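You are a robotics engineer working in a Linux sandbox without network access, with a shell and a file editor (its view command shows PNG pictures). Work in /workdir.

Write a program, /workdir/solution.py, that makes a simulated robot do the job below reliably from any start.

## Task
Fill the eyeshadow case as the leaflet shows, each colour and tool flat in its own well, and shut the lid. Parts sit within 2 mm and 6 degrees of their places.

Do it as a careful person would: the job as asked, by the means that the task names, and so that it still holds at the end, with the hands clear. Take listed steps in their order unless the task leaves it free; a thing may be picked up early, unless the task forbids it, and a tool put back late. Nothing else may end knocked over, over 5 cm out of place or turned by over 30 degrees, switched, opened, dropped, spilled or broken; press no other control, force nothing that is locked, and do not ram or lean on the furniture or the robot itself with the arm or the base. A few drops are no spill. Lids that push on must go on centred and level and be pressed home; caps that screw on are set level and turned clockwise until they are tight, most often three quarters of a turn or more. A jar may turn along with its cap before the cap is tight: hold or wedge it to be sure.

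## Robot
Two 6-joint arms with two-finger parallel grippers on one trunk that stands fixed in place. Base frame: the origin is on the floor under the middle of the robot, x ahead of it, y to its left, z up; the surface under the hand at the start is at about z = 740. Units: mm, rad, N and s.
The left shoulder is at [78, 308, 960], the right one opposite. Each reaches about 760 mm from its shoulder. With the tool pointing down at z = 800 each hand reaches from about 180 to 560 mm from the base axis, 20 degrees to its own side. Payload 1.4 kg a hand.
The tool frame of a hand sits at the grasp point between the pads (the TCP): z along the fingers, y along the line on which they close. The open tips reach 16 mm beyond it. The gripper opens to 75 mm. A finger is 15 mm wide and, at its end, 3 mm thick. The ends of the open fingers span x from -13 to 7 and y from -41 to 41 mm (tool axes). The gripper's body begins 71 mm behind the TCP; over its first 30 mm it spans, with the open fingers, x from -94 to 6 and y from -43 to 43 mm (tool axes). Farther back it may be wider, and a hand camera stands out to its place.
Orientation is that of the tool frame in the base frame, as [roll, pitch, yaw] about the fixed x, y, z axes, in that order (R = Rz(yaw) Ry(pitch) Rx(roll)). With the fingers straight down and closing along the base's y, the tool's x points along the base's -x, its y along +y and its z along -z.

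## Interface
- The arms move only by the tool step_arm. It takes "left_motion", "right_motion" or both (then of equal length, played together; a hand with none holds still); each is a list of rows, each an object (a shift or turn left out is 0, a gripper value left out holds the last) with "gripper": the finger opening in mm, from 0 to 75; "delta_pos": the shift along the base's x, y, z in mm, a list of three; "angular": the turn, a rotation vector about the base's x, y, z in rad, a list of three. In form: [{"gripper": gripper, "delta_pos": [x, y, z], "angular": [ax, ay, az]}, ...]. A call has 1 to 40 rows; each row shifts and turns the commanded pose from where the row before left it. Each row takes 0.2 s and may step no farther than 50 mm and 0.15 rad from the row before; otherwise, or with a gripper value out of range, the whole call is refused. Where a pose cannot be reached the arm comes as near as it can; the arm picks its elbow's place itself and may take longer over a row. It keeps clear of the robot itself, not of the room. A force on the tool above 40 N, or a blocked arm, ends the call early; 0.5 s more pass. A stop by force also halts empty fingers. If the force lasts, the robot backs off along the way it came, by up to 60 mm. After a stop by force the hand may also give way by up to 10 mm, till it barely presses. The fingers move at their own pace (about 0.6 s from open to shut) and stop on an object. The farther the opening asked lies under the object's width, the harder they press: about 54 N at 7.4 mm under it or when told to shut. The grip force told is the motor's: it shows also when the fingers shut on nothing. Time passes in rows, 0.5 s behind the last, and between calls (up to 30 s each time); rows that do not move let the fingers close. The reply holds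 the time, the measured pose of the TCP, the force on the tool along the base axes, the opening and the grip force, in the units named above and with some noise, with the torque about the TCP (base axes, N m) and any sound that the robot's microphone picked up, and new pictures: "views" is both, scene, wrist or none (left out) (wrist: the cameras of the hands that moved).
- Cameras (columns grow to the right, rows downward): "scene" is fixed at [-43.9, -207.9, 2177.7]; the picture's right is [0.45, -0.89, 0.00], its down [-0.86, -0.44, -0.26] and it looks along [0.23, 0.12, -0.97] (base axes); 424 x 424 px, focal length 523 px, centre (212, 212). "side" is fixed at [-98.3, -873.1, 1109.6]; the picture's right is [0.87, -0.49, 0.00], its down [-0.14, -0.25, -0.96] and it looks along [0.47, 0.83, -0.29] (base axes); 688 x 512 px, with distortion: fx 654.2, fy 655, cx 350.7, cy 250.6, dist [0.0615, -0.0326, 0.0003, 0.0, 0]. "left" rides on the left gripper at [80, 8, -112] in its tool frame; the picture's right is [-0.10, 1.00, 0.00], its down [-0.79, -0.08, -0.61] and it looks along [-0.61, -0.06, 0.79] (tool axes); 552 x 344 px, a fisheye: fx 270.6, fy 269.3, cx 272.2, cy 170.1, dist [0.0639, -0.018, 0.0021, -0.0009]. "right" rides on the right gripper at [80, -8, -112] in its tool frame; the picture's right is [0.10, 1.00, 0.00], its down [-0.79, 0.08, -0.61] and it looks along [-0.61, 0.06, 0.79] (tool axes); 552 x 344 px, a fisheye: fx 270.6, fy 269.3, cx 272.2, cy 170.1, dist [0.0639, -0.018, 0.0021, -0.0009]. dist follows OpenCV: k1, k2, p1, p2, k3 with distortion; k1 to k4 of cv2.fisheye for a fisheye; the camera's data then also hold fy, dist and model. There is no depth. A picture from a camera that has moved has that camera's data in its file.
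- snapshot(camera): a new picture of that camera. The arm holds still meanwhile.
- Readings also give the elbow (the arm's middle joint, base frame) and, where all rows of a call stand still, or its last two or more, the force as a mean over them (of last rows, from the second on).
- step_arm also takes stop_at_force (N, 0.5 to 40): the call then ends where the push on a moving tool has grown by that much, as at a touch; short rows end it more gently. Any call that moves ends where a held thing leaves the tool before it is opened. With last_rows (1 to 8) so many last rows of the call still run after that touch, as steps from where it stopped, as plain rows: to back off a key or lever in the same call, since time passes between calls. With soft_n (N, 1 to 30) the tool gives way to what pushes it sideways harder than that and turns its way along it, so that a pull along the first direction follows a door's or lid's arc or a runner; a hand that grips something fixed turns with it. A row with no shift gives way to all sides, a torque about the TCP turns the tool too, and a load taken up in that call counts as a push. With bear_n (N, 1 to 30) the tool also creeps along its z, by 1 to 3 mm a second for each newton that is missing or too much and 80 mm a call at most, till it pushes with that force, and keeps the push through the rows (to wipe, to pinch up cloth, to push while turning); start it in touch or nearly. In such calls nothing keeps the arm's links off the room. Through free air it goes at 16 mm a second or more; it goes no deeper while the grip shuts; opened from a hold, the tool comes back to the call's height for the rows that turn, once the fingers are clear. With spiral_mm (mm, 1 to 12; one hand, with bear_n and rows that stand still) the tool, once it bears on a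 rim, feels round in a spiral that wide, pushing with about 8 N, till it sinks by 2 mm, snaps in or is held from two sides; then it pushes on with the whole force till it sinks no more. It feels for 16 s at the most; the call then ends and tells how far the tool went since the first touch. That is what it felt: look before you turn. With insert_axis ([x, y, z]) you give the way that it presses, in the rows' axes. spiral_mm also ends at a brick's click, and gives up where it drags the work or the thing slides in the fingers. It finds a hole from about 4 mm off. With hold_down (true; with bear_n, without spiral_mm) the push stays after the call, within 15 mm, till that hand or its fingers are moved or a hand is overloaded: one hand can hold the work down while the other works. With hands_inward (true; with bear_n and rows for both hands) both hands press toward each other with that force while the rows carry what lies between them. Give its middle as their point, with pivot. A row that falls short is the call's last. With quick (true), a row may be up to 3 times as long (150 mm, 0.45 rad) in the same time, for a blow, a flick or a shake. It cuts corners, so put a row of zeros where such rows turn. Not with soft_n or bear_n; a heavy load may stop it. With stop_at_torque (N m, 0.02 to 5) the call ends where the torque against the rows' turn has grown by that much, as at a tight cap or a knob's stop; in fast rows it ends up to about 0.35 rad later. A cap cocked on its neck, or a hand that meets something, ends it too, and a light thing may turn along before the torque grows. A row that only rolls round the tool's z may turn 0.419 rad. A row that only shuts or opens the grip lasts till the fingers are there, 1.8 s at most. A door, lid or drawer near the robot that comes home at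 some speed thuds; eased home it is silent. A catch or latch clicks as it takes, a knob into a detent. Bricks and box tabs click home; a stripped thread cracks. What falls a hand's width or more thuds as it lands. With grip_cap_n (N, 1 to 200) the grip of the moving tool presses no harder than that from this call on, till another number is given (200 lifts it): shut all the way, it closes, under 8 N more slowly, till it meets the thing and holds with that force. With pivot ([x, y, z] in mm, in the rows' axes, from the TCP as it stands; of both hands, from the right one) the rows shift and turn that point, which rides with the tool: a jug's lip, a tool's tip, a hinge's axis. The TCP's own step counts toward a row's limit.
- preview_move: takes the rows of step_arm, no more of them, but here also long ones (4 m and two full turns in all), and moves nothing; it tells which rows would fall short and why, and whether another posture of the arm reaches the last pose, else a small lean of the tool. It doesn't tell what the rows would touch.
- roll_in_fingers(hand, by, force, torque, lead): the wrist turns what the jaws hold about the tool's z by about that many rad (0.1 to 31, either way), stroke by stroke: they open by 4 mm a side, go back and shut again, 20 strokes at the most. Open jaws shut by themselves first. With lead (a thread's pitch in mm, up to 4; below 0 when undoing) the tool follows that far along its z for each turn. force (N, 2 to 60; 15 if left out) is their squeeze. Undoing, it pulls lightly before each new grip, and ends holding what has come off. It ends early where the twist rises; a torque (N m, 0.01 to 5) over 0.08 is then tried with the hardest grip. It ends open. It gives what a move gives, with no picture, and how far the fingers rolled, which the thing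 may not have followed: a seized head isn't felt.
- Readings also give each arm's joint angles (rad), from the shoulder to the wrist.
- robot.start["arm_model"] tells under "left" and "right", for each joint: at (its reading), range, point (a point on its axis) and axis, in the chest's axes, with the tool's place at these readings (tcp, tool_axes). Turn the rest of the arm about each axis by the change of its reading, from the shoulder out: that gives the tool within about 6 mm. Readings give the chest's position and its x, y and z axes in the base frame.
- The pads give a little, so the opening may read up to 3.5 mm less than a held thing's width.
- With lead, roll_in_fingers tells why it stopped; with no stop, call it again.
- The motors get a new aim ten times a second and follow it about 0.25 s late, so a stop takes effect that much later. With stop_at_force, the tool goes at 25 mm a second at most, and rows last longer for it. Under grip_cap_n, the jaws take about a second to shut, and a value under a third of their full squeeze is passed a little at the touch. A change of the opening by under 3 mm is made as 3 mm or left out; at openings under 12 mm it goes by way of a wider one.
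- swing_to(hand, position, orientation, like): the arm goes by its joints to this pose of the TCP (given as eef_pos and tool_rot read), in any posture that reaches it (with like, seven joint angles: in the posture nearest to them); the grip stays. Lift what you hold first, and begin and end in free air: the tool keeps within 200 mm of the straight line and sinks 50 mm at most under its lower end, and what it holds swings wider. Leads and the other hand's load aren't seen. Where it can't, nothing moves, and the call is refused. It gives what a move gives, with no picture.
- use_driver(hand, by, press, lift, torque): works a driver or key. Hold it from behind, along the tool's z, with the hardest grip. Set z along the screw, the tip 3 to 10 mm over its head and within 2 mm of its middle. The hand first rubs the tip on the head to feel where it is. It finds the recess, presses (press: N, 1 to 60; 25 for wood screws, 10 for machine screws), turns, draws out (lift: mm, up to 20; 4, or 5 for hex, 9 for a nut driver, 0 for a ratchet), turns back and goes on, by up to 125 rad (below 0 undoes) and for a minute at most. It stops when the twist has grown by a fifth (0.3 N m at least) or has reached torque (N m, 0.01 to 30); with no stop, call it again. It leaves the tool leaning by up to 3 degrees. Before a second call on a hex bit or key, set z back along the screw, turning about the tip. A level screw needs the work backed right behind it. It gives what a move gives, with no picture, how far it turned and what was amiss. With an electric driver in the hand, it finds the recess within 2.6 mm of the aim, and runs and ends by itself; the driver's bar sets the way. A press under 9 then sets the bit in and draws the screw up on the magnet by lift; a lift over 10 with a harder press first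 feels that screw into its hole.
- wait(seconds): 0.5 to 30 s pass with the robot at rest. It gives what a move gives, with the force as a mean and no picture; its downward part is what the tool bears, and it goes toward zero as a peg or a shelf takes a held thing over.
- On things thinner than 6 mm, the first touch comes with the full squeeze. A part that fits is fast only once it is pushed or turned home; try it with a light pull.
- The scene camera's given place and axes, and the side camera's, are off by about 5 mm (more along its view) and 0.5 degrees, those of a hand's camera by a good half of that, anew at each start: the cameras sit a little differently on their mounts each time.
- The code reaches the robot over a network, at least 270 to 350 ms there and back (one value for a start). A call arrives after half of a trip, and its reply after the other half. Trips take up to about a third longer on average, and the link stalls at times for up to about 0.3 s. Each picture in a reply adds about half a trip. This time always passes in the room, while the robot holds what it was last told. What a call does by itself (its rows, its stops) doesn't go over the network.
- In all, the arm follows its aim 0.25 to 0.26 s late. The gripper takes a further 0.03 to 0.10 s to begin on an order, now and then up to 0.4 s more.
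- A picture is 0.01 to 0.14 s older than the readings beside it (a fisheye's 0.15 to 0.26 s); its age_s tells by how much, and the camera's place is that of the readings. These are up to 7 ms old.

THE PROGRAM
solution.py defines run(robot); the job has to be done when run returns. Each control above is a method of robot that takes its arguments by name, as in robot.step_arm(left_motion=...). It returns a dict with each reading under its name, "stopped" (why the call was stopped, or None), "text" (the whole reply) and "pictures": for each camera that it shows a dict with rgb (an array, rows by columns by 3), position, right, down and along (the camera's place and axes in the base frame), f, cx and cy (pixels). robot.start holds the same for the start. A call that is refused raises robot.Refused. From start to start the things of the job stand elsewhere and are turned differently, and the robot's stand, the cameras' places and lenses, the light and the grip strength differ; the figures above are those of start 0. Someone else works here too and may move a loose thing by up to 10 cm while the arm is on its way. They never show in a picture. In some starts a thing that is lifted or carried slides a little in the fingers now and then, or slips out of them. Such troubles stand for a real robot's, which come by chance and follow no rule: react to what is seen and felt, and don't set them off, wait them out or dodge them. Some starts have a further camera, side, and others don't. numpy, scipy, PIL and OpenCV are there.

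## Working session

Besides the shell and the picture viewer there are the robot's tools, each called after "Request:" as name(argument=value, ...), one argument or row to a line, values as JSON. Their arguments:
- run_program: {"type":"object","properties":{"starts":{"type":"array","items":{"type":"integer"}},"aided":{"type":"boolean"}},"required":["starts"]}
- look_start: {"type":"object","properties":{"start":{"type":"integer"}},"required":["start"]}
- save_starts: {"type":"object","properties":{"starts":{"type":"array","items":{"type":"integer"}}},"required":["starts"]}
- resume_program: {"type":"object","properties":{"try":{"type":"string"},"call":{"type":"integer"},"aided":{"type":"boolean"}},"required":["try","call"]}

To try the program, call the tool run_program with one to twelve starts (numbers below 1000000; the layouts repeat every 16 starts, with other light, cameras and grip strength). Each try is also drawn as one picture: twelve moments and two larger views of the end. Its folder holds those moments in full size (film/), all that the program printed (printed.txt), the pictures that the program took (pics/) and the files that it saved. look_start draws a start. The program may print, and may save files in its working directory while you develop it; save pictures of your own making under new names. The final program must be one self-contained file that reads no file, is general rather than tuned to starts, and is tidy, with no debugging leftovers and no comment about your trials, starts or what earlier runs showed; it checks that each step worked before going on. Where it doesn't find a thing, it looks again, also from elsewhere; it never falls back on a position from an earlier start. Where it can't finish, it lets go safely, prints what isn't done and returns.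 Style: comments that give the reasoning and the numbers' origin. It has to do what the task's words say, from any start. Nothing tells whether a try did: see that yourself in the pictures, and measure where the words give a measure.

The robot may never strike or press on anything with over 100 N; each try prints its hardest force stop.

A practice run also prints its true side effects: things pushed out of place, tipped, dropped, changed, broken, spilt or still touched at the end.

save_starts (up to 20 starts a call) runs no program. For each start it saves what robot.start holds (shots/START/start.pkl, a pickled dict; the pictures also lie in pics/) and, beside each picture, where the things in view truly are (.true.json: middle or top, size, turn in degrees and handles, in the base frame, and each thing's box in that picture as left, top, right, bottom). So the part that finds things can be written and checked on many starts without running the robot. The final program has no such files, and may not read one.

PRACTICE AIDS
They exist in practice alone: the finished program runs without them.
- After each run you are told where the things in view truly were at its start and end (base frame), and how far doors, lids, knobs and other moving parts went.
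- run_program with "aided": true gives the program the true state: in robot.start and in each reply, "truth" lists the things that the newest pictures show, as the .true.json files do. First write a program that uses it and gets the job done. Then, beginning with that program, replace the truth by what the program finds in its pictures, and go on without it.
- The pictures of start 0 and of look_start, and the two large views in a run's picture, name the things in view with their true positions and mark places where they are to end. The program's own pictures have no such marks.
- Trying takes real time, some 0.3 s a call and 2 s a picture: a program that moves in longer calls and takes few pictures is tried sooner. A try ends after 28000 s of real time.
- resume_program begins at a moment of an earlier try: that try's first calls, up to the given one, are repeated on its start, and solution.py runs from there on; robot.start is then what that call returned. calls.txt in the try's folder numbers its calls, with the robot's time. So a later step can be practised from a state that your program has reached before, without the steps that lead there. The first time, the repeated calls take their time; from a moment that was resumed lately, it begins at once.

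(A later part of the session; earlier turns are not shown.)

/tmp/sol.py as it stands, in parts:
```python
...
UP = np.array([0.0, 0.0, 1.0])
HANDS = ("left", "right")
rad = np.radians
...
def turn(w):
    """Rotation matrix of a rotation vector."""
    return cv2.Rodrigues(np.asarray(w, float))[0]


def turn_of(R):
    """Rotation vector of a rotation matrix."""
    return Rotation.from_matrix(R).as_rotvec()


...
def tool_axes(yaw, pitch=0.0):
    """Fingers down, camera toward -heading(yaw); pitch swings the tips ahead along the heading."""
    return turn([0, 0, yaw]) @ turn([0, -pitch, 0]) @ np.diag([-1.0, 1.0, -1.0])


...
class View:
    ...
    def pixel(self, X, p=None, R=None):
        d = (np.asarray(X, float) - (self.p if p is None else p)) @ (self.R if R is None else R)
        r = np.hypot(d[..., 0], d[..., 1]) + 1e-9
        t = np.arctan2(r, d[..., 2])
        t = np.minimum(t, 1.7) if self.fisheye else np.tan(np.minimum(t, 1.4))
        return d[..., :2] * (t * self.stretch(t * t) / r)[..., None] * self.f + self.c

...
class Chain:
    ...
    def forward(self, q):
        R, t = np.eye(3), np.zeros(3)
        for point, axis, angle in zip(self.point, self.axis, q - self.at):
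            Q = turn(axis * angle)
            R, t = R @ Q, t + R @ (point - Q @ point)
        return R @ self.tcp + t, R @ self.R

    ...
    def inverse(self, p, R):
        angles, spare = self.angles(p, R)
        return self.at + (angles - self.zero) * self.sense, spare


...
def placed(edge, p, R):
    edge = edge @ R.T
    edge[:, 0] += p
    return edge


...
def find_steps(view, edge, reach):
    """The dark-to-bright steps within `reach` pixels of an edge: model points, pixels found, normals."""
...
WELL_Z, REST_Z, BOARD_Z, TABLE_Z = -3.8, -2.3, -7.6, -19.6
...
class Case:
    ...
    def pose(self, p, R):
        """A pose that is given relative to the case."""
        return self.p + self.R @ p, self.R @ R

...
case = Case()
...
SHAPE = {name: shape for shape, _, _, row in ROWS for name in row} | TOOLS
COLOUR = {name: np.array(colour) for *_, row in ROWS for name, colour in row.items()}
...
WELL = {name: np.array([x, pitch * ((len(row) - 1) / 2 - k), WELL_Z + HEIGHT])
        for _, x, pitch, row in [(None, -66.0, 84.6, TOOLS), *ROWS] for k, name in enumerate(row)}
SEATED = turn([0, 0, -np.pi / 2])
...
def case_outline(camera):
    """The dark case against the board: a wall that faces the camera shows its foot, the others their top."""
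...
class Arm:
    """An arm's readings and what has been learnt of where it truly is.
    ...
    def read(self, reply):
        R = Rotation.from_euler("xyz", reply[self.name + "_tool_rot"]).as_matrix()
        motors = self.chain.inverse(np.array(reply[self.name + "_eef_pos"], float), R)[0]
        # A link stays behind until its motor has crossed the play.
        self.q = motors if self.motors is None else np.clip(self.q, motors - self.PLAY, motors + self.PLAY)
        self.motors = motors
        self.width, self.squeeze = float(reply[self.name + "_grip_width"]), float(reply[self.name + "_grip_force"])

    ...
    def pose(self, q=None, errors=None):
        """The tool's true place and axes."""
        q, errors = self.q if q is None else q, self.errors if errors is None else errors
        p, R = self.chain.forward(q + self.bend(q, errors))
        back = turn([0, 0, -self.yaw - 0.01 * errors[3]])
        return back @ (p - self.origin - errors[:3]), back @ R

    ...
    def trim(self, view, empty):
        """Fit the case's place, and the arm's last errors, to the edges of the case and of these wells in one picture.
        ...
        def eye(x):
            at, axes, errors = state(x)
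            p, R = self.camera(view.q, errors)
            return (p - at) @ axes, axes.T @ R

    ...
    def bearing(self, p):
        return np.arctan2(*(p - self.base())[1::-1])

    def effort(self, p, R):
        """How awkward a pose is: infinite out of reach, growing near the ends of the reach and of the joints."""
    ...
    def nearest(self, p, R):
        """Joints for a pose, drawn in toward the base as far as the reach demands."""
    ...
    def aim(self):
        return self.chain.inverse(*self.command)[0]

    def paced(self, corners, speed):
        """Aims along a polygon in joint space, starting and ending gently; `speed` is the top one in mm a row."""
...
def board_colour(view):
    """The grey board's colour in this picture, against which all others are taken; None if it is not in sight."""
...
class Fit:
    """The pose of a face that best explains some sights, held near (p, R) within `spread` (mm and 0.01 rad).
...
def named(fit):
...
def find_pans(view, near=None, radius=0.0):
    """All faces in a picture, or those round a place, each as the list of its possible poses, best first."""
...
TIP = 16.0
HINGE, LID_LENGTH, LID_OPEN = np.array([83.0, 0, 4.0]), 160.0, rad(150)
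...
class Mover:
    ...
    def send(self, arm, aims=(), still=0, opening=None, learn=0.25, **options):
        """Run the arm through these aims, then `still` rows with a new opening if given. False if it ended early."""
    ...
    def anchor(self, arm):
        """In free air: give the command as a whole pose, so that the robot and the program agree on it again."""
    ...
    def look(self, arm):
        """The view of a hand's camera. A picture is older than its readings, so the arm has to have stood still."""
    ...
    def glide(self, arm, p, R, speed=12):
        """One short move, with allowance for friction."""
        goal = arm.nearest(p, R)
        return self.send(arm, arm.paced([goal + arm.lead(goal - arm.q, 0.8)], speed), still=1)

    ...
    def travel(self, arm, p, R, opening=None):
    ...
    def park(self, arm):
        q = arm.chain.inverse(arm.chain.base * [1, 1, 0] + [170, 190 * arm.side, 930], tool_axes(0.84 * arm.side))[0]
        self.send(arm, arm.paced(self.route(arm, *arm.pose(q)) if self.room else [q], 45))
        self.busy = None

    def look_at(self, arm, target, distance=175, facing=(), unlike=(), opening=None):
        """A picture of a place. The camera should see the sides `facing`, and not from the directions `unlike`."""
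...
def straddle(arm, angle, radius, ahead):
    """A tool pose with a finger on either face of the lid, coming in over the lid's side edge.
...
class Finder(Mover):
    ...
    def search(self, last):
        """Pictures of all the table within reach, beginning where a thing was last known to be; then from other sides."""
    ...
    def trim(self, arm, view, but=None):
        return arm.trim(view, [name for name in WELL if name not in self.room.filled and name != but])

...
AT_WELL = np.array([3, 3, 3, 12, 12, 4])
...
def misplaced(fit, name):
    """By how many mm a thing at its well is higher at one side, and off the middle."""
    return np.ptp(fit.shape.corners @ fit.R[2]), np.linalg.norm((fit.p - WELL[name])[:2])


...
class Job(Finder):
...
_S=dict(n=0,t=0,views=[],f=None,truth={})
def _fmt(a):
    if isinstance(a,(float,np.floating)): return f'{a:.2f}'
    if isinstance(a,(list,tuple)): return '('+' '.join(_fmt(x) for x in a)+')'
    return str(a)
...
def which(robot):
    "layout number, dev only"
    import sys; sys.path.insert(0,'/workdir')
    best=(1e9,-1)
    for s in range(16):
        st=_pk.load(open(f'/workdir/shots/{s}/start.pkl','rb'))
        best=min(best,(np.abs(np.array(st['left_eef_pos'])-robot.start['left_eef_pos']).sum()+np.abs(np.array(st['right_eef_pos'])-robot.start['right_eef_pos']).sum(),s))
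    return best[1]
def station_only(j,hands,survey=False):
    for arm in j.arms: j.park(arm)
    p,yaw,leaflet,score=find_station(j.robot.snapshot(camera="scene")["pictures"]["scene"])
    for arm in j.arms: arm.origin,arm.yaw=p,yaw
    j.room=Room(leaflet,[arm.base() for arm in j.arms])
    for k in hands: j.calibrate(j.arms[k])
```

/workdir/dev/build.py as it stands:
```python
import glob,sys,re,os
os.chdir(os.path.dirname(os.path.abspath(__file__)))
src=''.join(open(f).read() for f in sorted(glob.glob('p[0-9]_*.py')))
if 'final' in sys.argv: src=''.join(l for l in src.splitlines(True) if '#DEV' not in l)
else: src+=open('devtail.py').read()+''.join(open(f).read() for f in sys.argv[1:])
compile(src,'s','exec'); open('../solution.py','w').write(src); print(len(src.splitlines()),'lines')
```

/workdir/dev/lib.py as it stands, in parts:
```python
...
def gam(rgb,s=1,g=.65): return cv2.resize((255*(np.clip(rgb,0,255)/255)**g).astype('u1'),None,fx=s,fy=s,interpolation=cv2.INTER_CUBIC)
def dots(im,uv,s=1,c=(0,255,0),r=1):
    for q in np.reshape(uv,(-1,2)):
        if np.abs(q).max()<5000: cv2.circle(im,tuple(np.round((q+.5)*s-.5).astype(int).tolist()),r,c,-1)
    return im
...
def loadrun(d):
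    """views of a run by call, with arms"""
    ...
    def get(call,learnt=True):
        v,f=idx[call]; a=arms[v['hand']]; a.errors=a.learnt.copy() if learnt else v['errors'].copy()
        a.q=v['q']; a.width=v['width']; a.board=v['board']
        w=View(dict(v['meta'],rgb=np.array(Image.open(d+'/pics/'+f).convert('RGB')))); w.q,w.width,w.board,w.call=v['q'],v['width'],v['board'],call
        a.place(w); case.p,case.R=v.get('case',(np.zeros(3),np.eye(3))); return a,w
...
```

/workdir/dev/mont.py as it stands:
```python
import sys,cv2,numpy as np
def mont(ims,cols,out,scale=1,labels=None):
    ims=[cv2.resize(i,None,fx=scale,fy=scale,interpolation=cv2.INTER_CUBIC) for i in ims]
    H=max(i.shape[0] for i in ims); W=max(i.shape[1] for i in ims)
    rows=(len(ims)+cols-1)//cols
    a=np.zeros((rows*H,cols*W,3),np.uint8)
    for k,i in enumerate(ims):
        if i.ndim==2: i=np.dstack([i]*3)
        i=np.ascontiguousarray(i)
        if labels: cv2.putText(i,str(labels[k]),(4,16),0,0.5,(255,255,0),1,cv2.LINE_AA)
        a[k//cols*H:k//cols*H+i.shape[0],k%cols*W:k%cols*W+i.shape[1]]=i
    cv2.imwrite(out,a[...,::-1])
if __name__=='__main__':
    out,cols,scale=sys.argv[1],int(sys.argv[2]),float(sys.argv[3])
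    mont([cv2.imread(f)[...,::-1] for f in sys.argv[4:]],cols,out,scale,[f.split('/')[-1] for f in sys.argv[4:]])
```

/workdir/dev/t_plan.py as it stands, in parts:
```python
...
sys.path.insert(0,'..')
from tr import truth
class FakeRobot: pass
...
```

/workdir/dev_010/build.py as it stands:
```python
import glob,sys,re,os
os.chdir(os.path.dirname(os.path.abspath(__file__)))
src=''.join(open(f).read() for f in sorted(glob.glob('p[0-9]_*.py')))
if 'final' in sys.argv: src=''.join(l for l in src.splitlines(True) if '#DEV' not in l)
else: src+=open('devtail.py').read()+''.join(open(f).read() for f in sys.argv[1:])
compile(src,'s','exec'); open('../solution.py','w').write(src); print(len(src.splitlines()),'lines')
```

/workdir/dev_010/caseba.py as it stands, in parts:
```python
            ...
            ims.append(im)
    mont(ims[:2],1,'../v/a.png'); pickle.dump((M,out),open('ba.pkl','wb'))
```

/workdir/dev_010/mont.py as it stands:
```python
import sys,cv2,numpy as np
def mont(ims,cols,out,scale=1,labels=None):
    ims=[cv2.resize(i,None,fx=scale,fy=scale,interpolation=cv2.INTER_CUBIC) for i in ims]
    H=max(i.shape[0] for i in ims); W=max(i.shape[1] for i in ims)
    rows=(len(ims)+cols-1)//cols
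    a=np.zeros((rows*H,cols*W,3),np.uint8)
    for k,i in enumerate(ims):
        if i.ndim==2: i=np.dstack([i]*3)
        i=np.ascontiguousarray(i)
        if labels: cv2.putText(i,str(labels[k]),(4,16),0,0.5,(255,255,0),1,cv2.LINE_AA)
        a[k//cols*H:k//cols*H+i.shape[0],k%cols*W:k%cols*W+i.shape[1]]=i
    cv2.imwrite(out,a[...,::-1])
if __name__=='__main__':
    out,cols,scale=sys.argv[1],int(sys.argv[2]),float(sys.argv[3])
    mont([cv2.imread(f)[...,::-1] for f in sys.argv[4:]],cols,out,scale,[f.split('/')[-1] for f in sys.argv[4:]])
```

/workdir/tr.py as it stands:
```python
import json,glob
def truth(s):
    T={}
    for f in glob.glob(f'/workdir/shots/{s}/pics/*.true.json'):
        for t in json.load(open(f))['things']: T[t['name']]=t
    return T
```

```bash
cd /workdir/dev; cat > t_k.py <<'EOF'
from lib import *
for run in ('004_start10','004_start1','004_start14'):
    L=pickle.load(open(f'../runs/{run}/log.pkl','rb'))
    s=int(run.split('start')[1]); S=pickle.load(open(f'../shots/{s}/start.pkl','rb'))
    if run=='004_start10': print([ (k,type(v).__name__) for k,v in L[5].items()][:30]); print(L[5]['cmd'])
EOF
python3 t_k.py | cut -c1-1500; ls ../runs; ls ../runs/007*/ ../runs/011*/ | head -40
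```

```text
[('stopped', 'NoneType'), ('text', 'str'), ('time_s', 'float'), ('left_eef_pos', 'list'), ('left_tool_rot', 'list'), ('left_contact_force', 'list'), ('left_mean force', 'list'), ('left_moment', 'list'), ('left_grip_width', 'float'), ('left_grip_force', 'float'), ('left_joint angles', 'list'), ('left_elbow', 'list'), ('right_eef_pos', 'list'), ('right_tool_rot', 'list'), ('right_contact_force', 'list'), ('right_mean force', 'list'), ('right_moment', 'list'), ('right_grip_width', 'float'), ('right_grip_force', 'float'), ('right_joint angles', 'list'), ('right_elbow', 'list'), ("left joints allow a turn about the tool's z of", 'list'), ('chest position', 'list'), ('chest axes', 'list'), ('truth', 'list'), ('pictures', 'dict'), ('tag', 'str'), ('h', 'str'), ('cmd', 'tuple')]
(array([500., 135., 850.]), array([[-0.94,  0.35,  0.  ],
       [ 0.35,  0.94,  0.  ],
       [ 0.  ,  0.  , -1.  ]]))
002_start0
003_start0
004_start1
004_start10
004_start14
004_start2
005_start0
006_start0
007_start0
008_start0
008_start5
009_start0
009_start1
009_start3
009_start4
009_start5
009_start6
009_start7
009_start9
010_start0
010_start12
010_start6
011_start0
011_start1
011_start2
011_start3
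011_start4
011_start5
012_start0
012_start12
012_start5
012_start7
../runs/007_start0/:
calls.txt
film
film.png
log.txt
pics
printed.txt
rec.pkl
solution.py
steps.pkl

../runs/011_start0/:
calls.txt
film
film.png
log.txt
pics
printed.txt
rec.pkl
solution.py

../runs/011_start1/:
calls.txt
film
film.png
log.txt
pics
printed.txt
rec.pkl
solution.py

../runs/011_start2/:
calls.txt
film
film.png
log.txt
pics
printed.txt
rec.pkl
solution.py
```

```bash
cd /workdir/dev; cat > t_k.py <<'EOF'
from lib import *
rows=[]
for run in ('004_start10','004_start1','004_start14','004_start2'):
    L=pickle.load(open(f'../runs/{run}/log.pkl','rb'))
    s=int(run.split('start')[1]); S=pickle.load(open(f'../shots/{s}/start.pkl','rb'))
    A={h:Arm(h,S) for h in HANDS}; rows=[]
    for r in L:
        h=r['h']; a=A[h]; a.read(r); q=a.motors; aim,spare=a.chain.inverse(*r['cmd'])
        if spare<8 or np.abs(aim-q).max()>0.06: continue
        p,R=a.chain.forward(q); J=np.array([np.r_[(a.chain.forward(q+1e-4*e)[0]-p)/1e3,turn_of(a.chain.forward(q+1e-4*e)[1]@R.T)]/1e-4 for e in np.eye(6)])
        tau=J@np.r_[r.get(h+'_mean force') or r[h+'_contact_force'],r[h+'_moment']]
        rows.append(np.r_[aim-q,tau])
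    X=np.array(rows); print(run,len(X))
    for j in range(6):
        c=np.polyfit(X[:,j],X[:,6+j],1); res=X[:,6+j]-np.polyval(c,X[:,j]); print('  j',j+1,'K %.1f off %.2f res %.2f corr %.2f'%(c[0],c[1],res.std(),np.corrcoef(X[:,j],X[:,6+j])[0,1]),'lag pct',np.percentile(X[:,j]*1e3,[10,50,90]).round())
EOF
python3 t_k.py
```

```text
Traceback (most recent call last):
  File "/workdir/dev/t_k.py", line 8, in <module>
    h=r['h']; a=A[h]; a.read(r); q=a.motors; aim,spare=a.chain.inverse(*r['cmd'])
      ~^^^^^
KeyError: 'h'
```

```bash
cd /workdir/dev; sed -i "s/        h=r\['h'\]; a=/        if 'h' not in r or 'cmd' not in r: continue\n        h=r['h']; a=/" t_k.py; python3 t_k.py
```

```text
004_start10 44
  j 1 K -18.8 off -0.02 res 0.13 corr -0.46 lag pct [-4. -0.  5.]
  j 2 K 13.6 off 0.30 res 0.56 corr 0.31 lag pct [-19.   2.  14.]
  j 3 K -26.2 off 0.22 res 1.10 corr -0.31 lag pct [-15.   1.  11.]
  j 4 K 32.6 off 0.20 res 0.91 corr 0.33 lag pct [-13.   3.  10.]
  j 5 K -0.1 off -0.00 res 0.06 corr -0.01 lag pct [-4.  2.  9.]
  j 6 K -3.8 off 0.02 res 0.06 corr -0.39 lag pct [-8.  2.  8.]
004_start1 55
  j 1 K -13.0 off 0.00 res 0.12 corr -0.43 lag pct [-5. -1.  5.]
  j 2 K 22.0 off 0.11 res 0.44 corr 0.60 lag pct [-18.   8.  18.]
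  j 3 K -33.9 off 0.13 res 1.25 corr -0.35 lag pct [-25.  -6.  10.]
  j 4 K 12.8 off 0.25 res 1.09 corr 0.14 lag pct [-13.  -5.  15.]
  j 5 K -1.3 off -0.01 res 0.06 corr -0.11 lag pct [-6.  2.  6.]
  j 6 K -4.9 off 0.02 res 0.09 corr -0.39 lag pct [-12.   0.   7.]
004_start14 52
  j 1 K -17.3 off -0.04 res 0.14 corr -0.46 lag pct [-5. -3.  5.]
  j 2 K 27.5 off 0.25 res 0.38 corr 0.74 lag pct [-23.   7.  15.]
  j 3 K -81.2 off 0.29 res 1.05 corr -0.65 lag pct [-16.  -2.  13.]
  j 4 K 49.8 off 0.40 res 1.04 corr 0.41 lag pct [-12.  -5.  11.]
  j 5 K -2.3 off -0.01 res 0.06 corr -0.25 lag pct [-9.  1.  7.]
  j 6 K -2.3 off 0.01 res 0.07 corr -0.20 lag pct [-9. -3.  9.]
004_start2 50
  j 1 K -21.8 off -0.03 res 0.14 corr -0.50 lag pct [-6.  0.  4.]
  j 2 K 25.8 off 0.21 res 0.37 corr 0.74 lag pct [-22.   9.  16.]
  j 3 K -84.1 off 0.30 res 1.04 corr -0.63 lag pct [-14.  -0.  14.]
  j 4 K 36.7 off 0.32 res 1.10 corr 0.27 lag pct [-11.  -0.   9.]
  j 5 K -2.4 off -0.01 res 0.06 corr -0.28 lag pct [-9.  4. 10.]
  j 6 K -3.8 off 0.02 res 0.08 corr -0.35 lag pct [-9.  1. 11.]
```

```bash
cd /workdir/runs; python3 - <<'EOF'
import re,numpy as np
np.set_printoptions(linewidth=200,suppress=True)
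for s in (7,5):
    hand='right'; A=[]
    for l in open(f'012_start{s}/log.txt'):
        m=re.search(r'plan .*\((left|right)',l)
        if m: hand=m.group(1)
        if '  settle' in l:
            v=[np.array(x.split(),float) for x in re.findall(r'\[([^\]]*)\]',l)]
            if hand=='right': A.append(np.r_[int(l.split()[1]),v[2],v[1],v[3][2]])
    A=np.array(A)
    for k in range(0,len(A),12):
        B=A[k:k+12]; print(s,int(B[0,0]),'lag',np.median(B[:,1:7],0).round(),'err',np.median(B[:,7:13],0).round(),'j3 sinking',int(np.abs(B[:,13]).sum()))
EOF
```

```text
7 165 lag [  6.  22.   4. -18.   9.   5.] err [-0. -2. -1.  3. -1. -1.] j3 sinking 12
7 226 lag [  6.  24.   4. -18.  10.   8.] err [-1. -2.  0.  0.  0.  0.] j3 sinking 9
7 314 lag [  6.  25.   0. -19.  10.   9.] err [ 0. -1. -1. -3.  1. -1.] j3 sinking 8
7 390 lag [  6.  22.   4. -16.  10.  11.] err [-1. -1. -1.  2. -2. -1.] j3 sinking 11
7 459 lag [  7.  19.   2. -14.  11.  13.] err [ 0.  1.  0.  1. -1. -0.] j3 sinking 7
7 547 lag [  7.  22.   5. -20.  12.  14.] err [-2. -1.  1. -0. -3. -1.] j3 sinking 9
7 636 lag [  8.  22.  11. -26.  14.  14.] err [-2.  0.  1.  4. -2. -2.] j3 sinking 9
7 714 lag [  7.  22.  11. -24.  15.  16.] err [-1. -0.  0. -4. -1. -2.] j3 sinking 11
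7 788 lag [  8.  10.  15. -26.  15.  17.] err [-1. -4.  4. -3. -1. -1.] j3 sinking 8
7 925 lag [  8.  -9.  72. -60.   7.  14.] err [ -3. -25.  56. -36.  -4.  -3.] j3 sinking 10
7 1141 lag [  9.  10.   0. -20.  16.  18.] err [-0. -2.  5. -1.  4. -1.] j3 sinking 8
7 1274 lag [11. 20. -3. -6. 20. 20.] err [-1.  1. -3. 12.  2. -1.] j3 sinking 4
7 1380 lag [  6.  12.  25. -32.  15.  15.] err [-0. -7.  5. -6.  2. -0.] j3 sinking 2
5 176 lag [  6.  20.   8. -18.  10.   8.] err [ 1.  2. -5. -2. -1. -0.] j3 sinking 12
5 261 lag [  4.  15.   4. -12.  12.   7.] err [-3. -1.  0.  2.  2. -1.] j3 sinking 7
5 379 lag [  4.  14.   6. -12.  10.   9.] err [-2.  1.  1.  1. -2. -1.] j3 sinking 12
5 493 lag [  4.  22.   6. -24.   8.   8.] err [-3. -5.  3. -4. -3. -3.] j3 sinking 7
5 604 lag [  4.  16.   3. -20.   9.   9.] err [-3.  0.  5.  0. -3. -1.] j3 sinking 5
5 728 lag [  4.  14.   7. -22.   7.   6.] err [-1. -1.  1.  2. -4. -2.] j3 sinking 8
5 821 lag [  4.  14.   4. -16.   8.   6.] err [-1. -3.  2.  0. -2. -2.] j3 sinking 7
5 968 lag [  4.  12.   6. -14.  10.   8.] err [-2. -1.  0. -2. -1. -2.] j3 sinking 10
```

```bash
cd /workdir/dev; cat lib.py | cut -c1-260; grep -h " trim " ../runs/012_start*/log.txt | awk '{print $NF}' | sort -n | head -12 | tr '\n' ' '
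```

```text
import glob,os,pickle,sys,time
HERE=os.path.dirname(os.path.abspath(__file__))
SRC=''.join(open(f).read() for f in sorted(glob.glob(HERE+'/p[0-9]_*.py')))
SRC+=open(HERE+'/devtail.py').read()
open('/tmp/sol.py','w').write(SRC)
exec(compile(SRC,'/tmp/sol.py','exec'))
from mont import mont
np.set_printoptions(suppress=True,precision=2,linewidth=220)
def gam(rgb,s=1,g=.65): return cv2.resize((255*(np.clip(rgb,0,255)/255)**g).astype('u1'),None,fx=s,fy=s,interpolation=cv2.INTER_CUBIC)
def dots(im,uv,s=1,c=(0,255,0),r=1):
    for q in np.reshape(uv,(-1,2)):
        if np.abs(q).max()<5000: cv2.circle(im,tuple(np.round((q+.5)*s-.5).astype(int).tolist()),r,c,-1)
    return im
def loadviews():
    O=pickle.load(open(HERE+'/views.pkl','rb')); out={}
    for k,(o,e,V) in O.items():
        out[k]=[]
        for d in V:
            v=View.__new__(View); v.__dict__.update(d); v.rgb=v.rgb.astype('f4'); v.grey=v.rgb.mean(2); out[k].append(v)
    return out
def ortho(V,z,x0,x1,y0,y1,res):
    X,Y=np.meshgrid(np.arange(x1,x0,-res),np.arange(y1,y0,-res),indexing='ij'); P=np.stack([X,Y,X*0+z],-1); im=np.zeros(P.shape,'f4'); best=np.full(X.shape,1e9)
    for v in V:
        uv=v.pixel(P); d=np.linalg.norm(P-v.p,axis=-1)**2/(v.p[2]-z); ok=v.shows(uv,8)&(d<best)&(np.linalg.norm(uv-v.c,axis=-1)<290); im[ok]=v.sample(v.rgb,uv)[ok]; best[ok]=d[ok]
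    return im
def grid(im,x1,y1,res,step=50,c=(255,0,0)):
    for x in range(int(x1//step*step),int(x1-im.shape[0]*res),-step):
        cv2.putText(im,str(x),(2,int((x1-x)/res)-2),0,.4,c)
        for y in range(int(y1//step*step),int(y1-im.shape[1]*res),-step): cv2.drawMarker(im,(int(round((y1-y)/res)),int(round((x1-x)/res))),c,0,7)
    for y in range(int(y1//step*step),int(y1-im.shape[1]*res),-step): cv2.putText(im,str(y),(int((y1-y)/res),12),0,.4,c)
    return im
def loadrun(d):
    """views of a run by call, with arms"""
    from PIL import Image
    d='/workdir/runs/'+d; r=pickle.load(open(d+'/rec.pkl','rb'))
    arms={h:Arm(h,r['start']) for h in HANDS}
    fs=sorted([f for f in os.listdir(d+'/pics') if f.endswith(('left.png','right.png')) and not f.startswith('000')],key=lambda f:int(f.split('_')[0]))
    if len(fs)!=len(r['views']):
        import json
        keep=[]; k=0
        for v in r['views']:
            while np.abs(np.array(json.load(open(d+'/pics/'+fs[k][:-3]+'json'))['position'])-v['meta']['position']).max()>1e-3: k+=1
            keep.append(fs[k]); k+=1
        fs=keep
    for a in arms.values(): a.origin,a.yaw=r['origin'],r['yaw']; a.learnt=r['learnt'][a.name]; a.errors=a.learnt.copy()
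    idx={v['call']:(v,f) for v,f in zip(r['views'],fs)}
    def get(call,learnt=True):
        v,f=idx[call]; a=arms[v['hand']]; a.errors=a.learnt.copy() if learnt else v['errors'].copy()
        a.q=v['q']; a.width=v['width']; a.board=v['board']
        w=View(dict(v['meta'],rgb=np.array(Image.open(d+'/pics/'+f).convert('RGB')))); w.q,w.width,w.board,w.call=v['q'],v['width'],v['board'],call
        a.place(w); case.p,case.R=v.get('case',(np.zeros(3),np.eye(3))); return a,w
    return r,get,list(idx)
def well_dots():
    out=[]
    for n,w in WELL.items():
        if SHAPE[n].round: out+=[w*[1,1,0]+14.43*heading(a) for a in np.arange(24)*np.pi/12]
        else: out+=[w*[1,1,0]+[x,y,0] for x in (-14.85,14.85) for y in np.linspace(-25.5,25.5,9)]+[w*[1,1,0]+[x,y,0] for y in (-25.5,25.5) for x in np.linspace(-14.85,14.85,7)]
    return np.array(out)
0.37 0.46 0.48 0.52 0.54 0.69 0.71 0.74 0.74 0.77 0.78 0.78 
```

```bash
cd /workdir/dev; grep " trim " ../runs/012_start*/log.txt | awk '$NF<0.7' | cut -c1-150; cat > t_v.py <<'EOF'
from lib import *
ims=[]
for run,calls in (('012_start5',(197,210,216,280,437)),('012_start12',(153,241,243,166))):
    r,get,idx=loadrun(run)
    for c in calls:
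        a,v=get(c); im=gam(v.rgb); ims.append(im); cv2.putText(im,f'{run} {c}',(5,15),0,.5,(255,255,0))
        dots(im,v.pixel(placed(case_outline(v.p),case.p,case.R)[::2,0]))
cv2.imwrite('../v/a.png',np.vstack([np.hstack(ims[k:k+3]) for k in (0,3,6)])[...,::-1])
EOF
python3 t_v.py
```

```text
../runs/012_start12/log.txt:166 432 trim [ 3.84  2.3  -2.06 -0.67 -0.1  -0.04  0.03 -0.14  0.03] 0.54
../runs/012_start5/log.txt:96 262 trim [ 0.41 -2.23 -0.22  2.34  0.39  0.19 -0.03 -0.27 -0.02] 0.46
../runs/012_start5/log.txt:197 532 trim [ 9.72  3.42  0.35 -4.37 -0.77 -0.46 -0.27  0.14 -0.  ] 0.52
../runs/012_start5/log.txt:210 562 trim [ 7.43  0.4   0.75 -3.88 -0.64 -0.35 -0.1   0.21  0.06] 0.48
../runs/012_start5/log.txt:212 567 trim [ 5.97 -1.77 -0.51 -0.8  -0.15 -0.09 -0.1  -0.07 -0.01] 0.37
../runs/012_start5/log.txt:282 749 trim [-1.57 -1.62 -0.37  0.59  0.12  0.06  0.04  0.17 -0.12] 0.69
```

View /workdir/v/a.png

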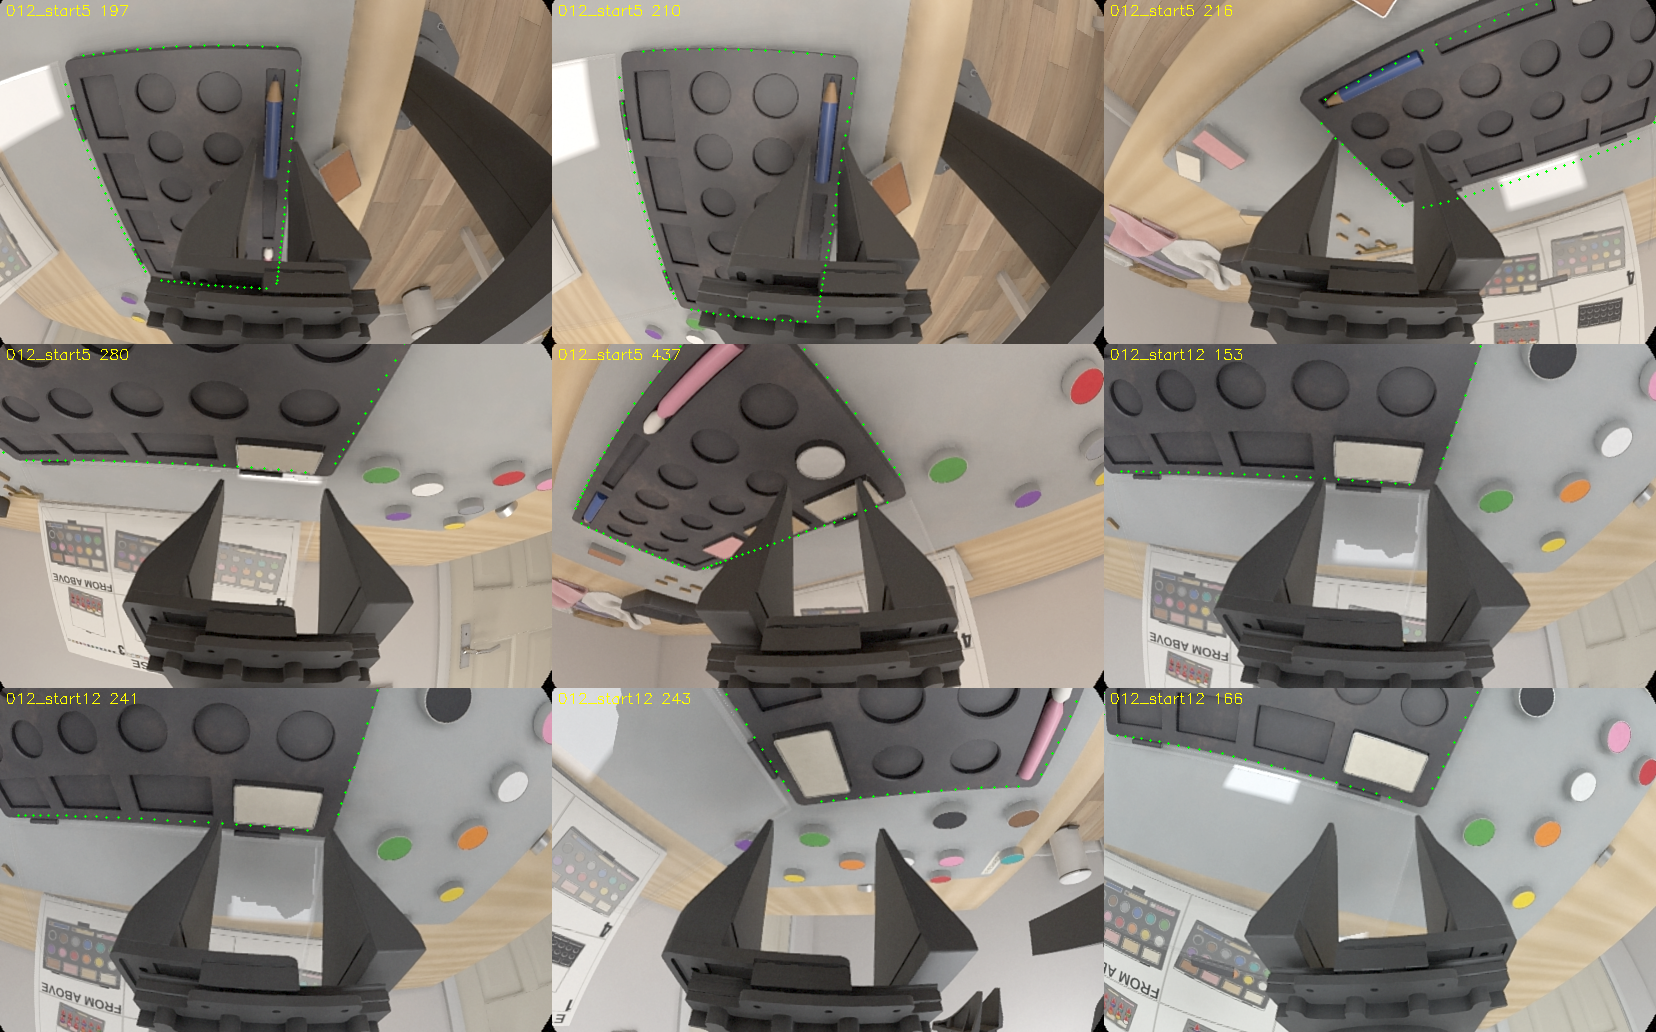

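```bash
cd /workdir/dev; cat > t_v.py <<'EOF'
from lib import *
def LOG(*a): print('   ',*[_fmt(x) for x in a])
for run,calls in (('012_start5',((280,'pearl'),(437,'white'))),('012_start12',((241,'pearl'),(243,'pearl'),(153,'pearl')))):
    r,get,idx=loadrun(run)
    for c,name in calls:
        a,v=get(c); near=a.trim(v,[])
        for kind in (Sight,RimSight):
            at,axes=WELL[name],SEATED
            for reach in (7,4,2.5):
                fit=Fit(SHAPE[name],[kind(near,SHAPE[name],at,axes,reach)],WELL[name],SEATED,AT_WELL,WELL_Z,0.4); at,axes=fit.p,fit.R
            named(fit); print(run,c,kind.__name__,round(fit.support,2),fit.name,round(fit.doubt,1),fit.sights[0].colour/v.board,v.board,np.round(misplaced(fit,name),1),round(fit.sights[0].shown,2))
r,get,idx=loadrun('012_start5')
for c in (96,197,210):
    a,v=get(c); e=case_outline(v.p); X,uv,n=find_steps(v,placed(e,case.p,case.R),12); d=((v.pixel(X)-uv)*n).sum(1)
    print(c,[(int(x[0]),int(x[1]),round(k)) for x,k in zip(X,d)][::3])
EOF
python3 t_v.py
```

```text
012_start5 280 Sight 0.86 metal 4.0 [0.92 0.85 0.75] [146.14 141.86 134.  ] [0.9 2.2] 1.0
012_start5 280 RimSight 0.91 metal 3.6 [0.92 0.85 0.75] [146.14 141.86 134.  ] [0.5 1.2] 1.0
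012_start5 437 Sight 0.77 metal 3.1 [1.04 1.03 1.01] [136.44 126.84 118.18] [1.3 1.6] 1.0
012_start5 437 RimSight 0.94 metal 1.6 [1.04 1.02 1.01] [136.44 126.84 118.18] [0.1 0.3] 1.0
012_start12 241 Sight 0.79 metal 4.0 [1.14 1.07 0.96] [129.64 129.5  128.56] [1.7 1.4] 1.0
012_start12 241 RimSight 0.91 metal 3.0 [1.13 1.07 0.96] [129.64 129.5  128.56] [0.9 0.6] 1.0
012_start12 243 Sight 0.8 metal 3.9 [1.11 1.03 0.92] [133.41 134.28 133.02] [1.2 1.1] 1.0
012_start12 243 RimSight 0.93 metal 2.9 [1.1  1.03 0.92] [133.41 134.28 133.02] [0.5 0.6] 1.0
012_start12 153 Sight 0.7 metal 4.8 [1.13 1.06 0.95] [137.75 138.97 138.1 ] [2.4 1.5] 1.0
012_start12 153 RimSight 0.91 metal 3.1 [1.13 1.05 0.95] [137.75 138.97 138.1 ] [1.3 1.1] 1.0
96 [(-81, 0, 3), (-81, 14, 2), (-81, 29, 2), (-81, 43, 1), (-80, 57, 2), (-80, 71, 1), (79, 0, -9), (79, 14, -3), (79, 28, -9), (79, 42, -9), (79, 56, -3), (79, 70, -9), (79, 84, -9), (80, 98, -8), (80, 112, -3), (-68, 135, -4), (-15, 135, -3), (-2, 135, -3), (10, 135, -3), (24, 135, -3), (37, 134, -3), (50, 134, -3), (63, 134, -3)]
197 [(-79, -123, -4), (-79, -108, 11), (-79, -94, 11), (-79, -80, 10), (80, -113, 5), (80, -99, -1), (80, -85, -1), (80, -71, -1), (81, -57, 4), (81, -43, 4), (81, -29, 3), (81, -14, 4), (81, 0, 3), (81, 13, 3), (81, 27, 3), (81, 41, 3), (81, 55, 3), (-63, -135, 0), (-50, -135, 0), (-36, -135, 0), (-23, -135, 0), (-10, -135, 0), (2, -135, 0), (15, -135, 0), (29, -135, -3), (42, -135, 0), (55, -135, -1), (68, -135, 0)]
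210 [(-79, -121, 11), (-79, -107, 10), (-79, -92, 10), (81, -121, 3), (81, -107, 3), (81, -93, -3), (81, -79, -3), (81, -65, 2), (81, -50, 2), (81, -36, 2), (81, -22, 2), (81, -8, 2), (81, 5, 2), (81, 19, 2), (81, 33, 2), (81, 47, 2), (81, 62, 2), (81, 76, -2), (81, 90, -2), (-58, -133, -2), (-45, -133, -2), (-32, -133, -2), (-19, -133, -2), (-5, -133, -2), (7, -133, -1), (20, -133, -1), (33, -133, -1), (46, -133, -1), (60, -133, -1)]
```

```bash
cd /workdir/dev; cat > t_col.py <<'EOF'
from lib import *
import tr
from collections import defaultdict
def LOG(*a): pass
for run in sys.argv[1:]:
    r,get,idx=loadrun(run); s=int(run.split('start')[1])%16
    import json
    T=json.load(open(glob.glob(f'../shots/{s}/pics/*scene*.true.json')[0])); T=T if isinstance(T,list) else T.get('things',T)
    out=defaultdict(list)
    for c in [c for c in idx if c<57]:
        a,v=get(c); b=board_colour(v)
        if b is None: continue
        v.board=b
        for fits in find_pans(v):
            f=fits[0]; P=turn([0,0,a.yaw+0.01*a.errors[3]])@f.p+a.origin+a.errors[:3]
            for t in T:
                if 'pan' in t['name'] and np.linalg.norm(np.array(t['middle'][:2])-P[:2])<14 and f.flat:
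                    n=[k for k in COLOUR if k in t['name']][0]; out[n].append((f.sights[-1].colour/b).mean()/COLOUR[n].mean())
    print(run,' '.join(f'{n} {min(x):.2f}-{max(x):.2f}' for n,x in out.items() if n in('white','pearl','grey','champagne','rose','black','yellow','pink')))
EOF
sed -i 's/^import tr$//' t_col.py; python3 t_col.py 012_start12 012_start5 012_start7 009_start1 009_start3 009_start4 009_start6 009_start9 2>&1 | tail -12
```

```text
Traceback (most recent call last):
  File "/workdir/dev/t_col.py", line 17, in <module>
    if 'pan' in t['name'] and np.linalg.norm(np.array(t['middle'][:2])-P[:2])<14 and f.flat:
                                                      ~^^^^^^^^^^
KeyError: 'middle'
```

```bash
cd /workdir/dev; cat ../tr.py; head -c 400 ../shots/1/pics/*scene*.true.json
```

```text
import json,glob
def truth(s):
    T={}
    for f in glob.glob(f'/workdir/shots/{s}/pics/*.true.json'):
        for t in json.load(open(f))['things']: T[t['name']]=t
    return T
{"time_s": 0.0, "things": [{"name": "white eyeshadow pan", "centre": [409.0, 74.0, 756.0], "size": [27.0, 27.0, 9.0], "yaw": -85.0, "tilt": 0, "foot_top_z": [752.0, 761.0], "box": [155, 224, 166, 236]}, {"name": "yellow eyeshadow pan", "centre": [537.0, 190.0, 756.0], "size": [27.0, 27.0, 9.0], "yaw": 63.0, "tilt": 0, "foot_top_z": [752.0, 761.0], "box": [96, 193, 107, 204]}, {"name": "orange eyes
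```

```bash
cd /workdir/dev; sed -i "s/t\['middle'\]/t['centre']/" t_col.py; python3 t_col.py 012_start12 012_start5 012_start7 009_start1 009_start3 009_start4 009_start6 009_start9 2>&1 | tail -12
```

```text
012_start12 pearl 0.90-1.06 champagne 0.86-1.09 black 1.23-1.34 white 1.07-1.07
012_start5 pink 0.91-1.07 white 0.87-1.05 pearl 0.99-1.13 rose 0.94-1.11 grey 1.01-1.05 yellow 1.06-1.06 champagne 0.83-1.11
012_start7 pearl 0.96-1.20 champagne 0.94-1.04 white 1.05-1.07
009_start1 rose 1.06-1.15
009_start3 
009_start4 
009_start6 
009_start9 rose 1.03-1.03
```

```bash
cd /workdir/dev; cat > e_run.py <<'EOF'

CAP=400
def lid_test(robot,k):
    j=Job(robot); station_only(j,[k]); arm=j.arms[k]
    def pic():
        try: robot.snapshot(camera="side")
        except Exception: robot.snapshot(camera="scene")
    global STRADDLE
    STRADDLE=60.0
    p,R=straddle(arm,LID_OPEN,120,.4)
    out=case.R@np.array([0,arm.side,0.])
    j.travel(arm,p-45*R[:,2]+20*out,R,STRADDLE)
    j.glide(arm,p,R)
    Q=[arm.nearest(*straddle(arm,rad(a),120,.4)) for a in np.linspace(150,40,12)[1:]]
    ok=j.send(arm,arm.paced(Q,12),still=2,learn=0)
    LOG('swept',ok,arm.pose()[0]-straddle(arm,rad(40),120,.4)[0],_S[arm.name+'F']); pic()
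    p,R=arm.pose()
    j.glide(arm,p+50*out+20*UP,R,10); pic()
    y=42.3*arm.side
    def over(a):
        tip=HINGE+135*np.array([-np.cos(a),0,np.sin(a)])+[0,y,0]
        R=min((tool_axes(arm.bearing(tip),rad(b)) for b in range(0,45,5)),key=lambda R:arm.effort(tip-TIP*R[:,2],R))
        return tip-TIP*R[:,2],R
    arm.opening=0.0
    p,R=over(rad(85)); here=arm.pose()[0]
    j.send(arm,arm.paced([arm.nearest(np.r_[here[:2],210],R),arm.nearest(np.r_[p[:2],210],R),arm.nearest(p,R)],35),still=1); pic()
    for a0,a1 in ((85,40),(40,20),(20,8)):
        j.send(arm,arm.paced([arm.nearest(*over(rad(a))) for a in np.linspace(a0,a1,5)[1:]],10),still=2,learn=0); pic()
        LOG('arc',a1,arm.pose()[0]+TIP*arm.pose()[1][:,2],_S[arm.name+'F'])
    p,R=over(0.0)
    for d in (0,5,10,15,20,25,30,35,40,45,50,60):
        j.send(arm,arm.paced([arm.nearest(p-d*UP,R)],5),still=2,learn=0)
        LOG('press',d,arm.pose()[0]+TIP*arm.pose()[1][:,2],j.reply[arm.name+'_mean force'] if arm.name+'_mean force' in j.reply else _S[arm.name+'F'],(arm.aim-arm.motors)*1e3,[k for k in j.reply if 'ound' in k])
        if j.reply['stopped']: break
    pic(); j.glide(arm,p+40*UP,R); j.look(arm); j.look_at(arm,np.array([-70,0,0.]),170,opening=60); j.park(arm); pic()
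def k_test(robot,k):
    j=Job(robot); station_only(j,[k]); arm=j.arms[k]; rec=[]
    def note(tag):
        q=arm.motors; p,R=arm.chain.forward(q)
        J=np.array([np.r_[(arm.chain.forward(q+1e-4*e)[0]-p)/1e3,turn_of(arm.chain.forward(q+1e-4*e)[1]@R.T)]/1e-4 for e in np.eye(6)])
        F=np.r_[j.reply.get(arm.name+'_mean force') or j.reply[arm.name+'_contact_force'],j.reply[arm.name+'_moment']]
        rec.append((tag,arm.aim-q,J@F,F,arm.pose())); LOG(tag,'lag',((arm.aim-q)*1e3).round(),'tau',J@F,'F',F[:3],'tip',arm.pose()[0]+TIP*arm.pose()[1][:,2])
    for x,y,pitch in ((-60,-200,0),(150,-180,25)):
        tip=np.array([x,y,BOARD_Z]); R=tool_axes(arm.bearing(tip),rad(pitch)); p=tip-TIP*R[:,2]
        j.travel(arm,p+20*UP,R,20); j.anchor(arm); j.glide(arm,p+6*UP,R,4); note('free')
        for d in (8,14,20,30,40):
            j.send(arm,arm.paced([arm.nearest(p-d*UP,R)],5),still=3,learn=0); note(f'down{d}')
        base=arm.aim.copy()
        for joint,amp in ((0,.04),(4,.10),(3,.08),(2,.04),(5,.15)):
            for s in (1,-1,0):
                j.send(arm,np.linspace(arm.aim,base+s*amp*np.eye(6)[joint],4)[1:],still=3,learn=0); note(f'j{joint+1} {s}')
        j.glide(arm,p+30*UP,R)
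    _pk.dump(rec,open('k.pkl','wb'))
def experiment(robot):
    w=which(robot); LOG('layout',w)
    if w==0: return lid_test(robot,0)
    if w==11: return lid_test(robot,1)
    k_test(robot,1)
EOF
python3 build.py e_run.py
```

```text
1944 lines
```

Request:
run_program(
  starts=[0,11,9],
  aided=true,
)

```text
start 0: the program ran to its end; ended at 148 s after 61 calls; force stops 0; side effects: none; picture: runs/013_start0/film.png
truly, at the start (base frame, mm): white eyeshadow pan middle [409.0, 74.0, 756.0], turned -85.0 degrees; yellow eyeshadow pan middle [584.0, 82.0, 756.0], turned 83.0 degrees; orange eyeshadow pan middle [306.0, 136.0, 756.0], turned -116.0 degrees; red eyeshadow pan middle [473.0, 132.0, 756.0], turned -11.0 degrees; pink eyeshadow pan middle [459.0, 210.0, 756.0], turned -121.0 degrees; purple eyeshadow pan middle [583.0, 199.0, 756.0], turned 98.0 degrees; green eyeshadow pan middle [473.0, 74.0, 756.0], turned 26.0 degrees; teal eyeshadow pan middle [361.0, 93.0, 756.0], turned 172.0 degrees; blue eyeshadow pan middle [288.0, 212.0, 756.0], turned 119.0 degrees; grey eyeshadow pan middle [548.0, 154.0, 756.0], turned 86.0 degrees; brown eyeshadow pan middle [271.0, 28.0, 751.0], turned 13.0 degrees; black eyeshadow pan middle [409.0, 170.0, 756.0], turned -106.0 degrees; deep pearl pan middle [290.0, -457.0, 754.0], turned 44.0 degrees; deep champagne pan middle [358.0, -453.0, 755.0], turned 158.0 degrees; deep rose pan middle [351.0, -350.0, 756.0], turned 84.0 degrees; deep bronze pan middle [447.0, -443.0, 756.0], turned -169.0 degrees
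truly, at the end (base frame, mm): white eyeshadow pan middle [409.0, 74.0, 756.0], turned -85.0 degrees; yellow eyeshadow pan middle [584.0, 82.0, 756.0], turned 83.0 degrees; orange eyeshadow pan middle [306.0, 136.0, 756.0], turned -115.0 degrees; red eyeshadow pan middle [473.0, 132.0, 756.0], turned -11.0 degrees; pink eyeshadow pan middle [459.0, 210.0, 756.0], turned -121.0 degrees; purple eyeshadow pan middle [583.0, 199.0, 756.0], turned 99.0 degrees; green eyeshadow pan middle [473.0, 74.0, 756.0], turned 26.0 degrees; teal eyeshadow pan middle [361.0, 93.0, 756.0], turned 172.0 degrees; blue eyeshadow pan middle [288.0, 212.0, 756.0], turned 119.0 degrees; grey eyeshadow pan middle [548.0, 154.0, 756.0], turned 86.0 degrees; brown eyeshadow pan middle [271.0, 28.0, 751.0], turned 13.0 degrees; black eyeshadow pan middle [409.0, 170.0, 756.0], turned -106.0 degrees; deep pearl pan middle [290.0, -458.0, 754.0], turned 44.0 degrees; deep champagne pan middle [358.0, -453.0, 755.0], turned 158.0 degrees; deep rose pan middle [351.0, -350.0, 756.0], turned 84.0 degrees; deep bronze pan middle [447.0, -443.0, 756.0], turned -169.0 degrees

start 11: the program ran to its end; ended at 147 s after 61 calls; force stops 0; side effects: none; picture: runs/013_start11/film.png
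truly, at the start (base frame, mm): white eyeshadow pan middle [334.0, 369.0, 756.0], turned 76.0 degrees; yellow eyeshadow pan middle [619.0, 269.0, 756.0], turned 5.0 degrees; orange eyeshadow pan middle [354.0, 305.0, 756.0], turned -107.0 degrees; red eyeshadow pan middle [433.0, 387.0, 752.0], turned 164.0 degrees; pink eyeshadow pan middle [407.0, 284.0, 756.0], turned -121.0 degrees; purple eyeshadow pan middle [642.0, 207.0, 756.0], turned 6.0 degrees; green eyeshadow pan middle [523.0, 224.0, 756.0], turned 26.0 degrees; teal eyeshadow pan middle [380.0, 359.0, 756.0], turned 1.0 degrees; blue eyeshadow pan middle [456.0, 226.0, 756.0], turned 70.0 degrees; grey eyeshadow pan middle [735.0, 278.0, 745.0], turned -124.0 degrees; brown eyeshadow pan middle [360.0, 212.0, 756.0], turned -137.0 degrees; black eyeshadow pan middle [456.0, 332.0, 756.0], turned 47.0 degrees; deep pearl pan middle [543.0, -288.0, 756.0], turned -142.0 degrees; deep champagne pan middle [357.0, -255.0, 756.0], turned -39.0 degrees; deep rose pan middle [360.0, -175.0, 756.0], turned 143.0 degrees; deep bronze pan middle [438.0, -248.0, 756.0], turned 159.0 degrees
truly, at the end (base frame, mm): white eyeshadow pan middle [334.0, 369.0, 756.0], turned 76.0 degrees; yellow eyeshadow pan middle [619.0, 269.0, 756.0], turned 5.0 degrees; orange eyeshadow pan middle [354.0, 305.0, 756.0], turned -107.0 degrees; red eyeshadow pan middle [433.0, 388.0, 752.0], turned 164.0 degrees; pink eyeshadow pan middle [407.0, 284.0, 756.0], turned -121.0 degrees; purple eyeshadow pan middle [642.0, 207.0, 756.0], turned 6.0 degrees; green eyeshadow pan middle [523.0, 224.0, 756.0], turned 26.0 degrees; teal eyeshadow pan middle [380.0, 359.0, 756.0], turned 1.0 degrees; blue eyeshadow pan middle [456.0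, 226.0, 756.0], turned 70.0 degrees; grey eyeshadow pan middle [735.0, 278.0, 745.0], turned -124.0 degrees; brown eyeshadow pan middle [360.0, 212.0, 756.0], turned -137.0 degrees; black eyeshadow pan middle [456.0, 332.0, 756.0], turned 47.0 degrees; deep pearl pan middle [543.0, -288.0, 756.0], turned -142.0 degrees; deep champagne pan middle [357.0, -255.0, 756.0], turned -39.0 degrees; deep rose pan middle [360.0, -175.0, 756.0], turned 143.0 degrees; deep bronze pan middle [438.0, -248.0, 756.0], turned 159.0 degrees

start 9: the program ran to its end; ended at 185 s after 76 calls; force stops 0; side effects: none; picture: runs/013_start9/film.png
truly, at the start (base frame, mm): white eyeshadow pan middle [409.0, 74.0, 756.0], turned -85.0 degrees; yellow eyeshadow pan middle [683.0, 174.0, 745.0], turned -12.0 degrees; orange eyeshadow pan middle [504.0, 228.0, 756.0], turned -158.0 degrees; red eyeshadow pan middle [292.0, 167.0, 756.0], turned 142.0 degrees; pink eyeshadow pan middle [412.0, 224.0, 756.0], turned -162.0 degrees; purple eyeshadow pan middle [621.0, 212.0, 750.0], turned 72.0 degrees; green eyeshadow pan middle [473.0, 74.0, 756.0], turned 26.0 degrees; teal eyeshadow pan middle [344.0, 225.0, 756.0], turned -75.0 degrees; blue eyeshadow pan middle [464.0, 126.0, 756.0], turned -70.0 degrees; grey eyeshadow pan middle [592.0, 139.0, 756.0], turned 92.0 degrees; brown eyeshadow pan middle [269.0, 49.0, 751.0], turned 132.0 degrees; black eyeshadow pan middle [333.0, 66.0, 756.0], turned -110.0 degrees; deep pearl pan middle [277.0, -319.0, 755.0], turned -5.0 degrees; deep champagne pan middle [394.0, -461.0, 753.0], turned 119.0 degrees; deep rose pan middle [342.0, -379.0, 756.0], turned -74.0 degrees; deep bronze pan middle [275.0, -452.0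, 754.0], turned 41.0 degrees
truly, at the end (base frame, mm): white eyeshadow pan middle [409.0, 74.0, 756.0], turned -85.0 degrees; yellow eyeshadow pan middle [683.0, 174.0, 745.0], turned -12.0 degrees; orange eyeshadow pan middle [504.0, 228.0, 756.0], turned -158.0 degrees; red eyeshadow pan middle [292.0, 167.0, 756.0], turned 142.0 degrees; pink eyeshadow pan middle [412.0, 224.0, 756.0], turned -162.0 degrees; purple eyeshadow pan middle [622.0, 212.0, 750.0], turned 72.0 degrees; green eyeshadow pan middle [473.0, 74.0, 756.0], turned 26.0 degrees; teal eyeshadow pan middle [344.0, 225.0, 756.0], turned -75.0 degrees; blue eyeshadow pan middle [464.0, 126.0, 756.0], turned -70.0 degrees; grey eyeshadow pan middle [592.0, 139.0, 756.0], turned 92.0 degrees; brown eyeshadow pan middle [269.0, 48.0, 750.0], turned 132.0 degrees; black eyeshadow pan middle [333.0, 66.0, 756.0], turned -110.0 degrees; deep pearl pan middle [277.0, -319.0, 755.0], turned -4.0 degrees; deep champagne pan middle [395.0, -462.0, 753.0], turned 118.0 degrees; deep rose pan middle [343.0, -379.0, 756.0], turned -74.0 degrees; deep bronze pan middle [275.0, -453.0, 754.0], turned 40.0 degrees
```

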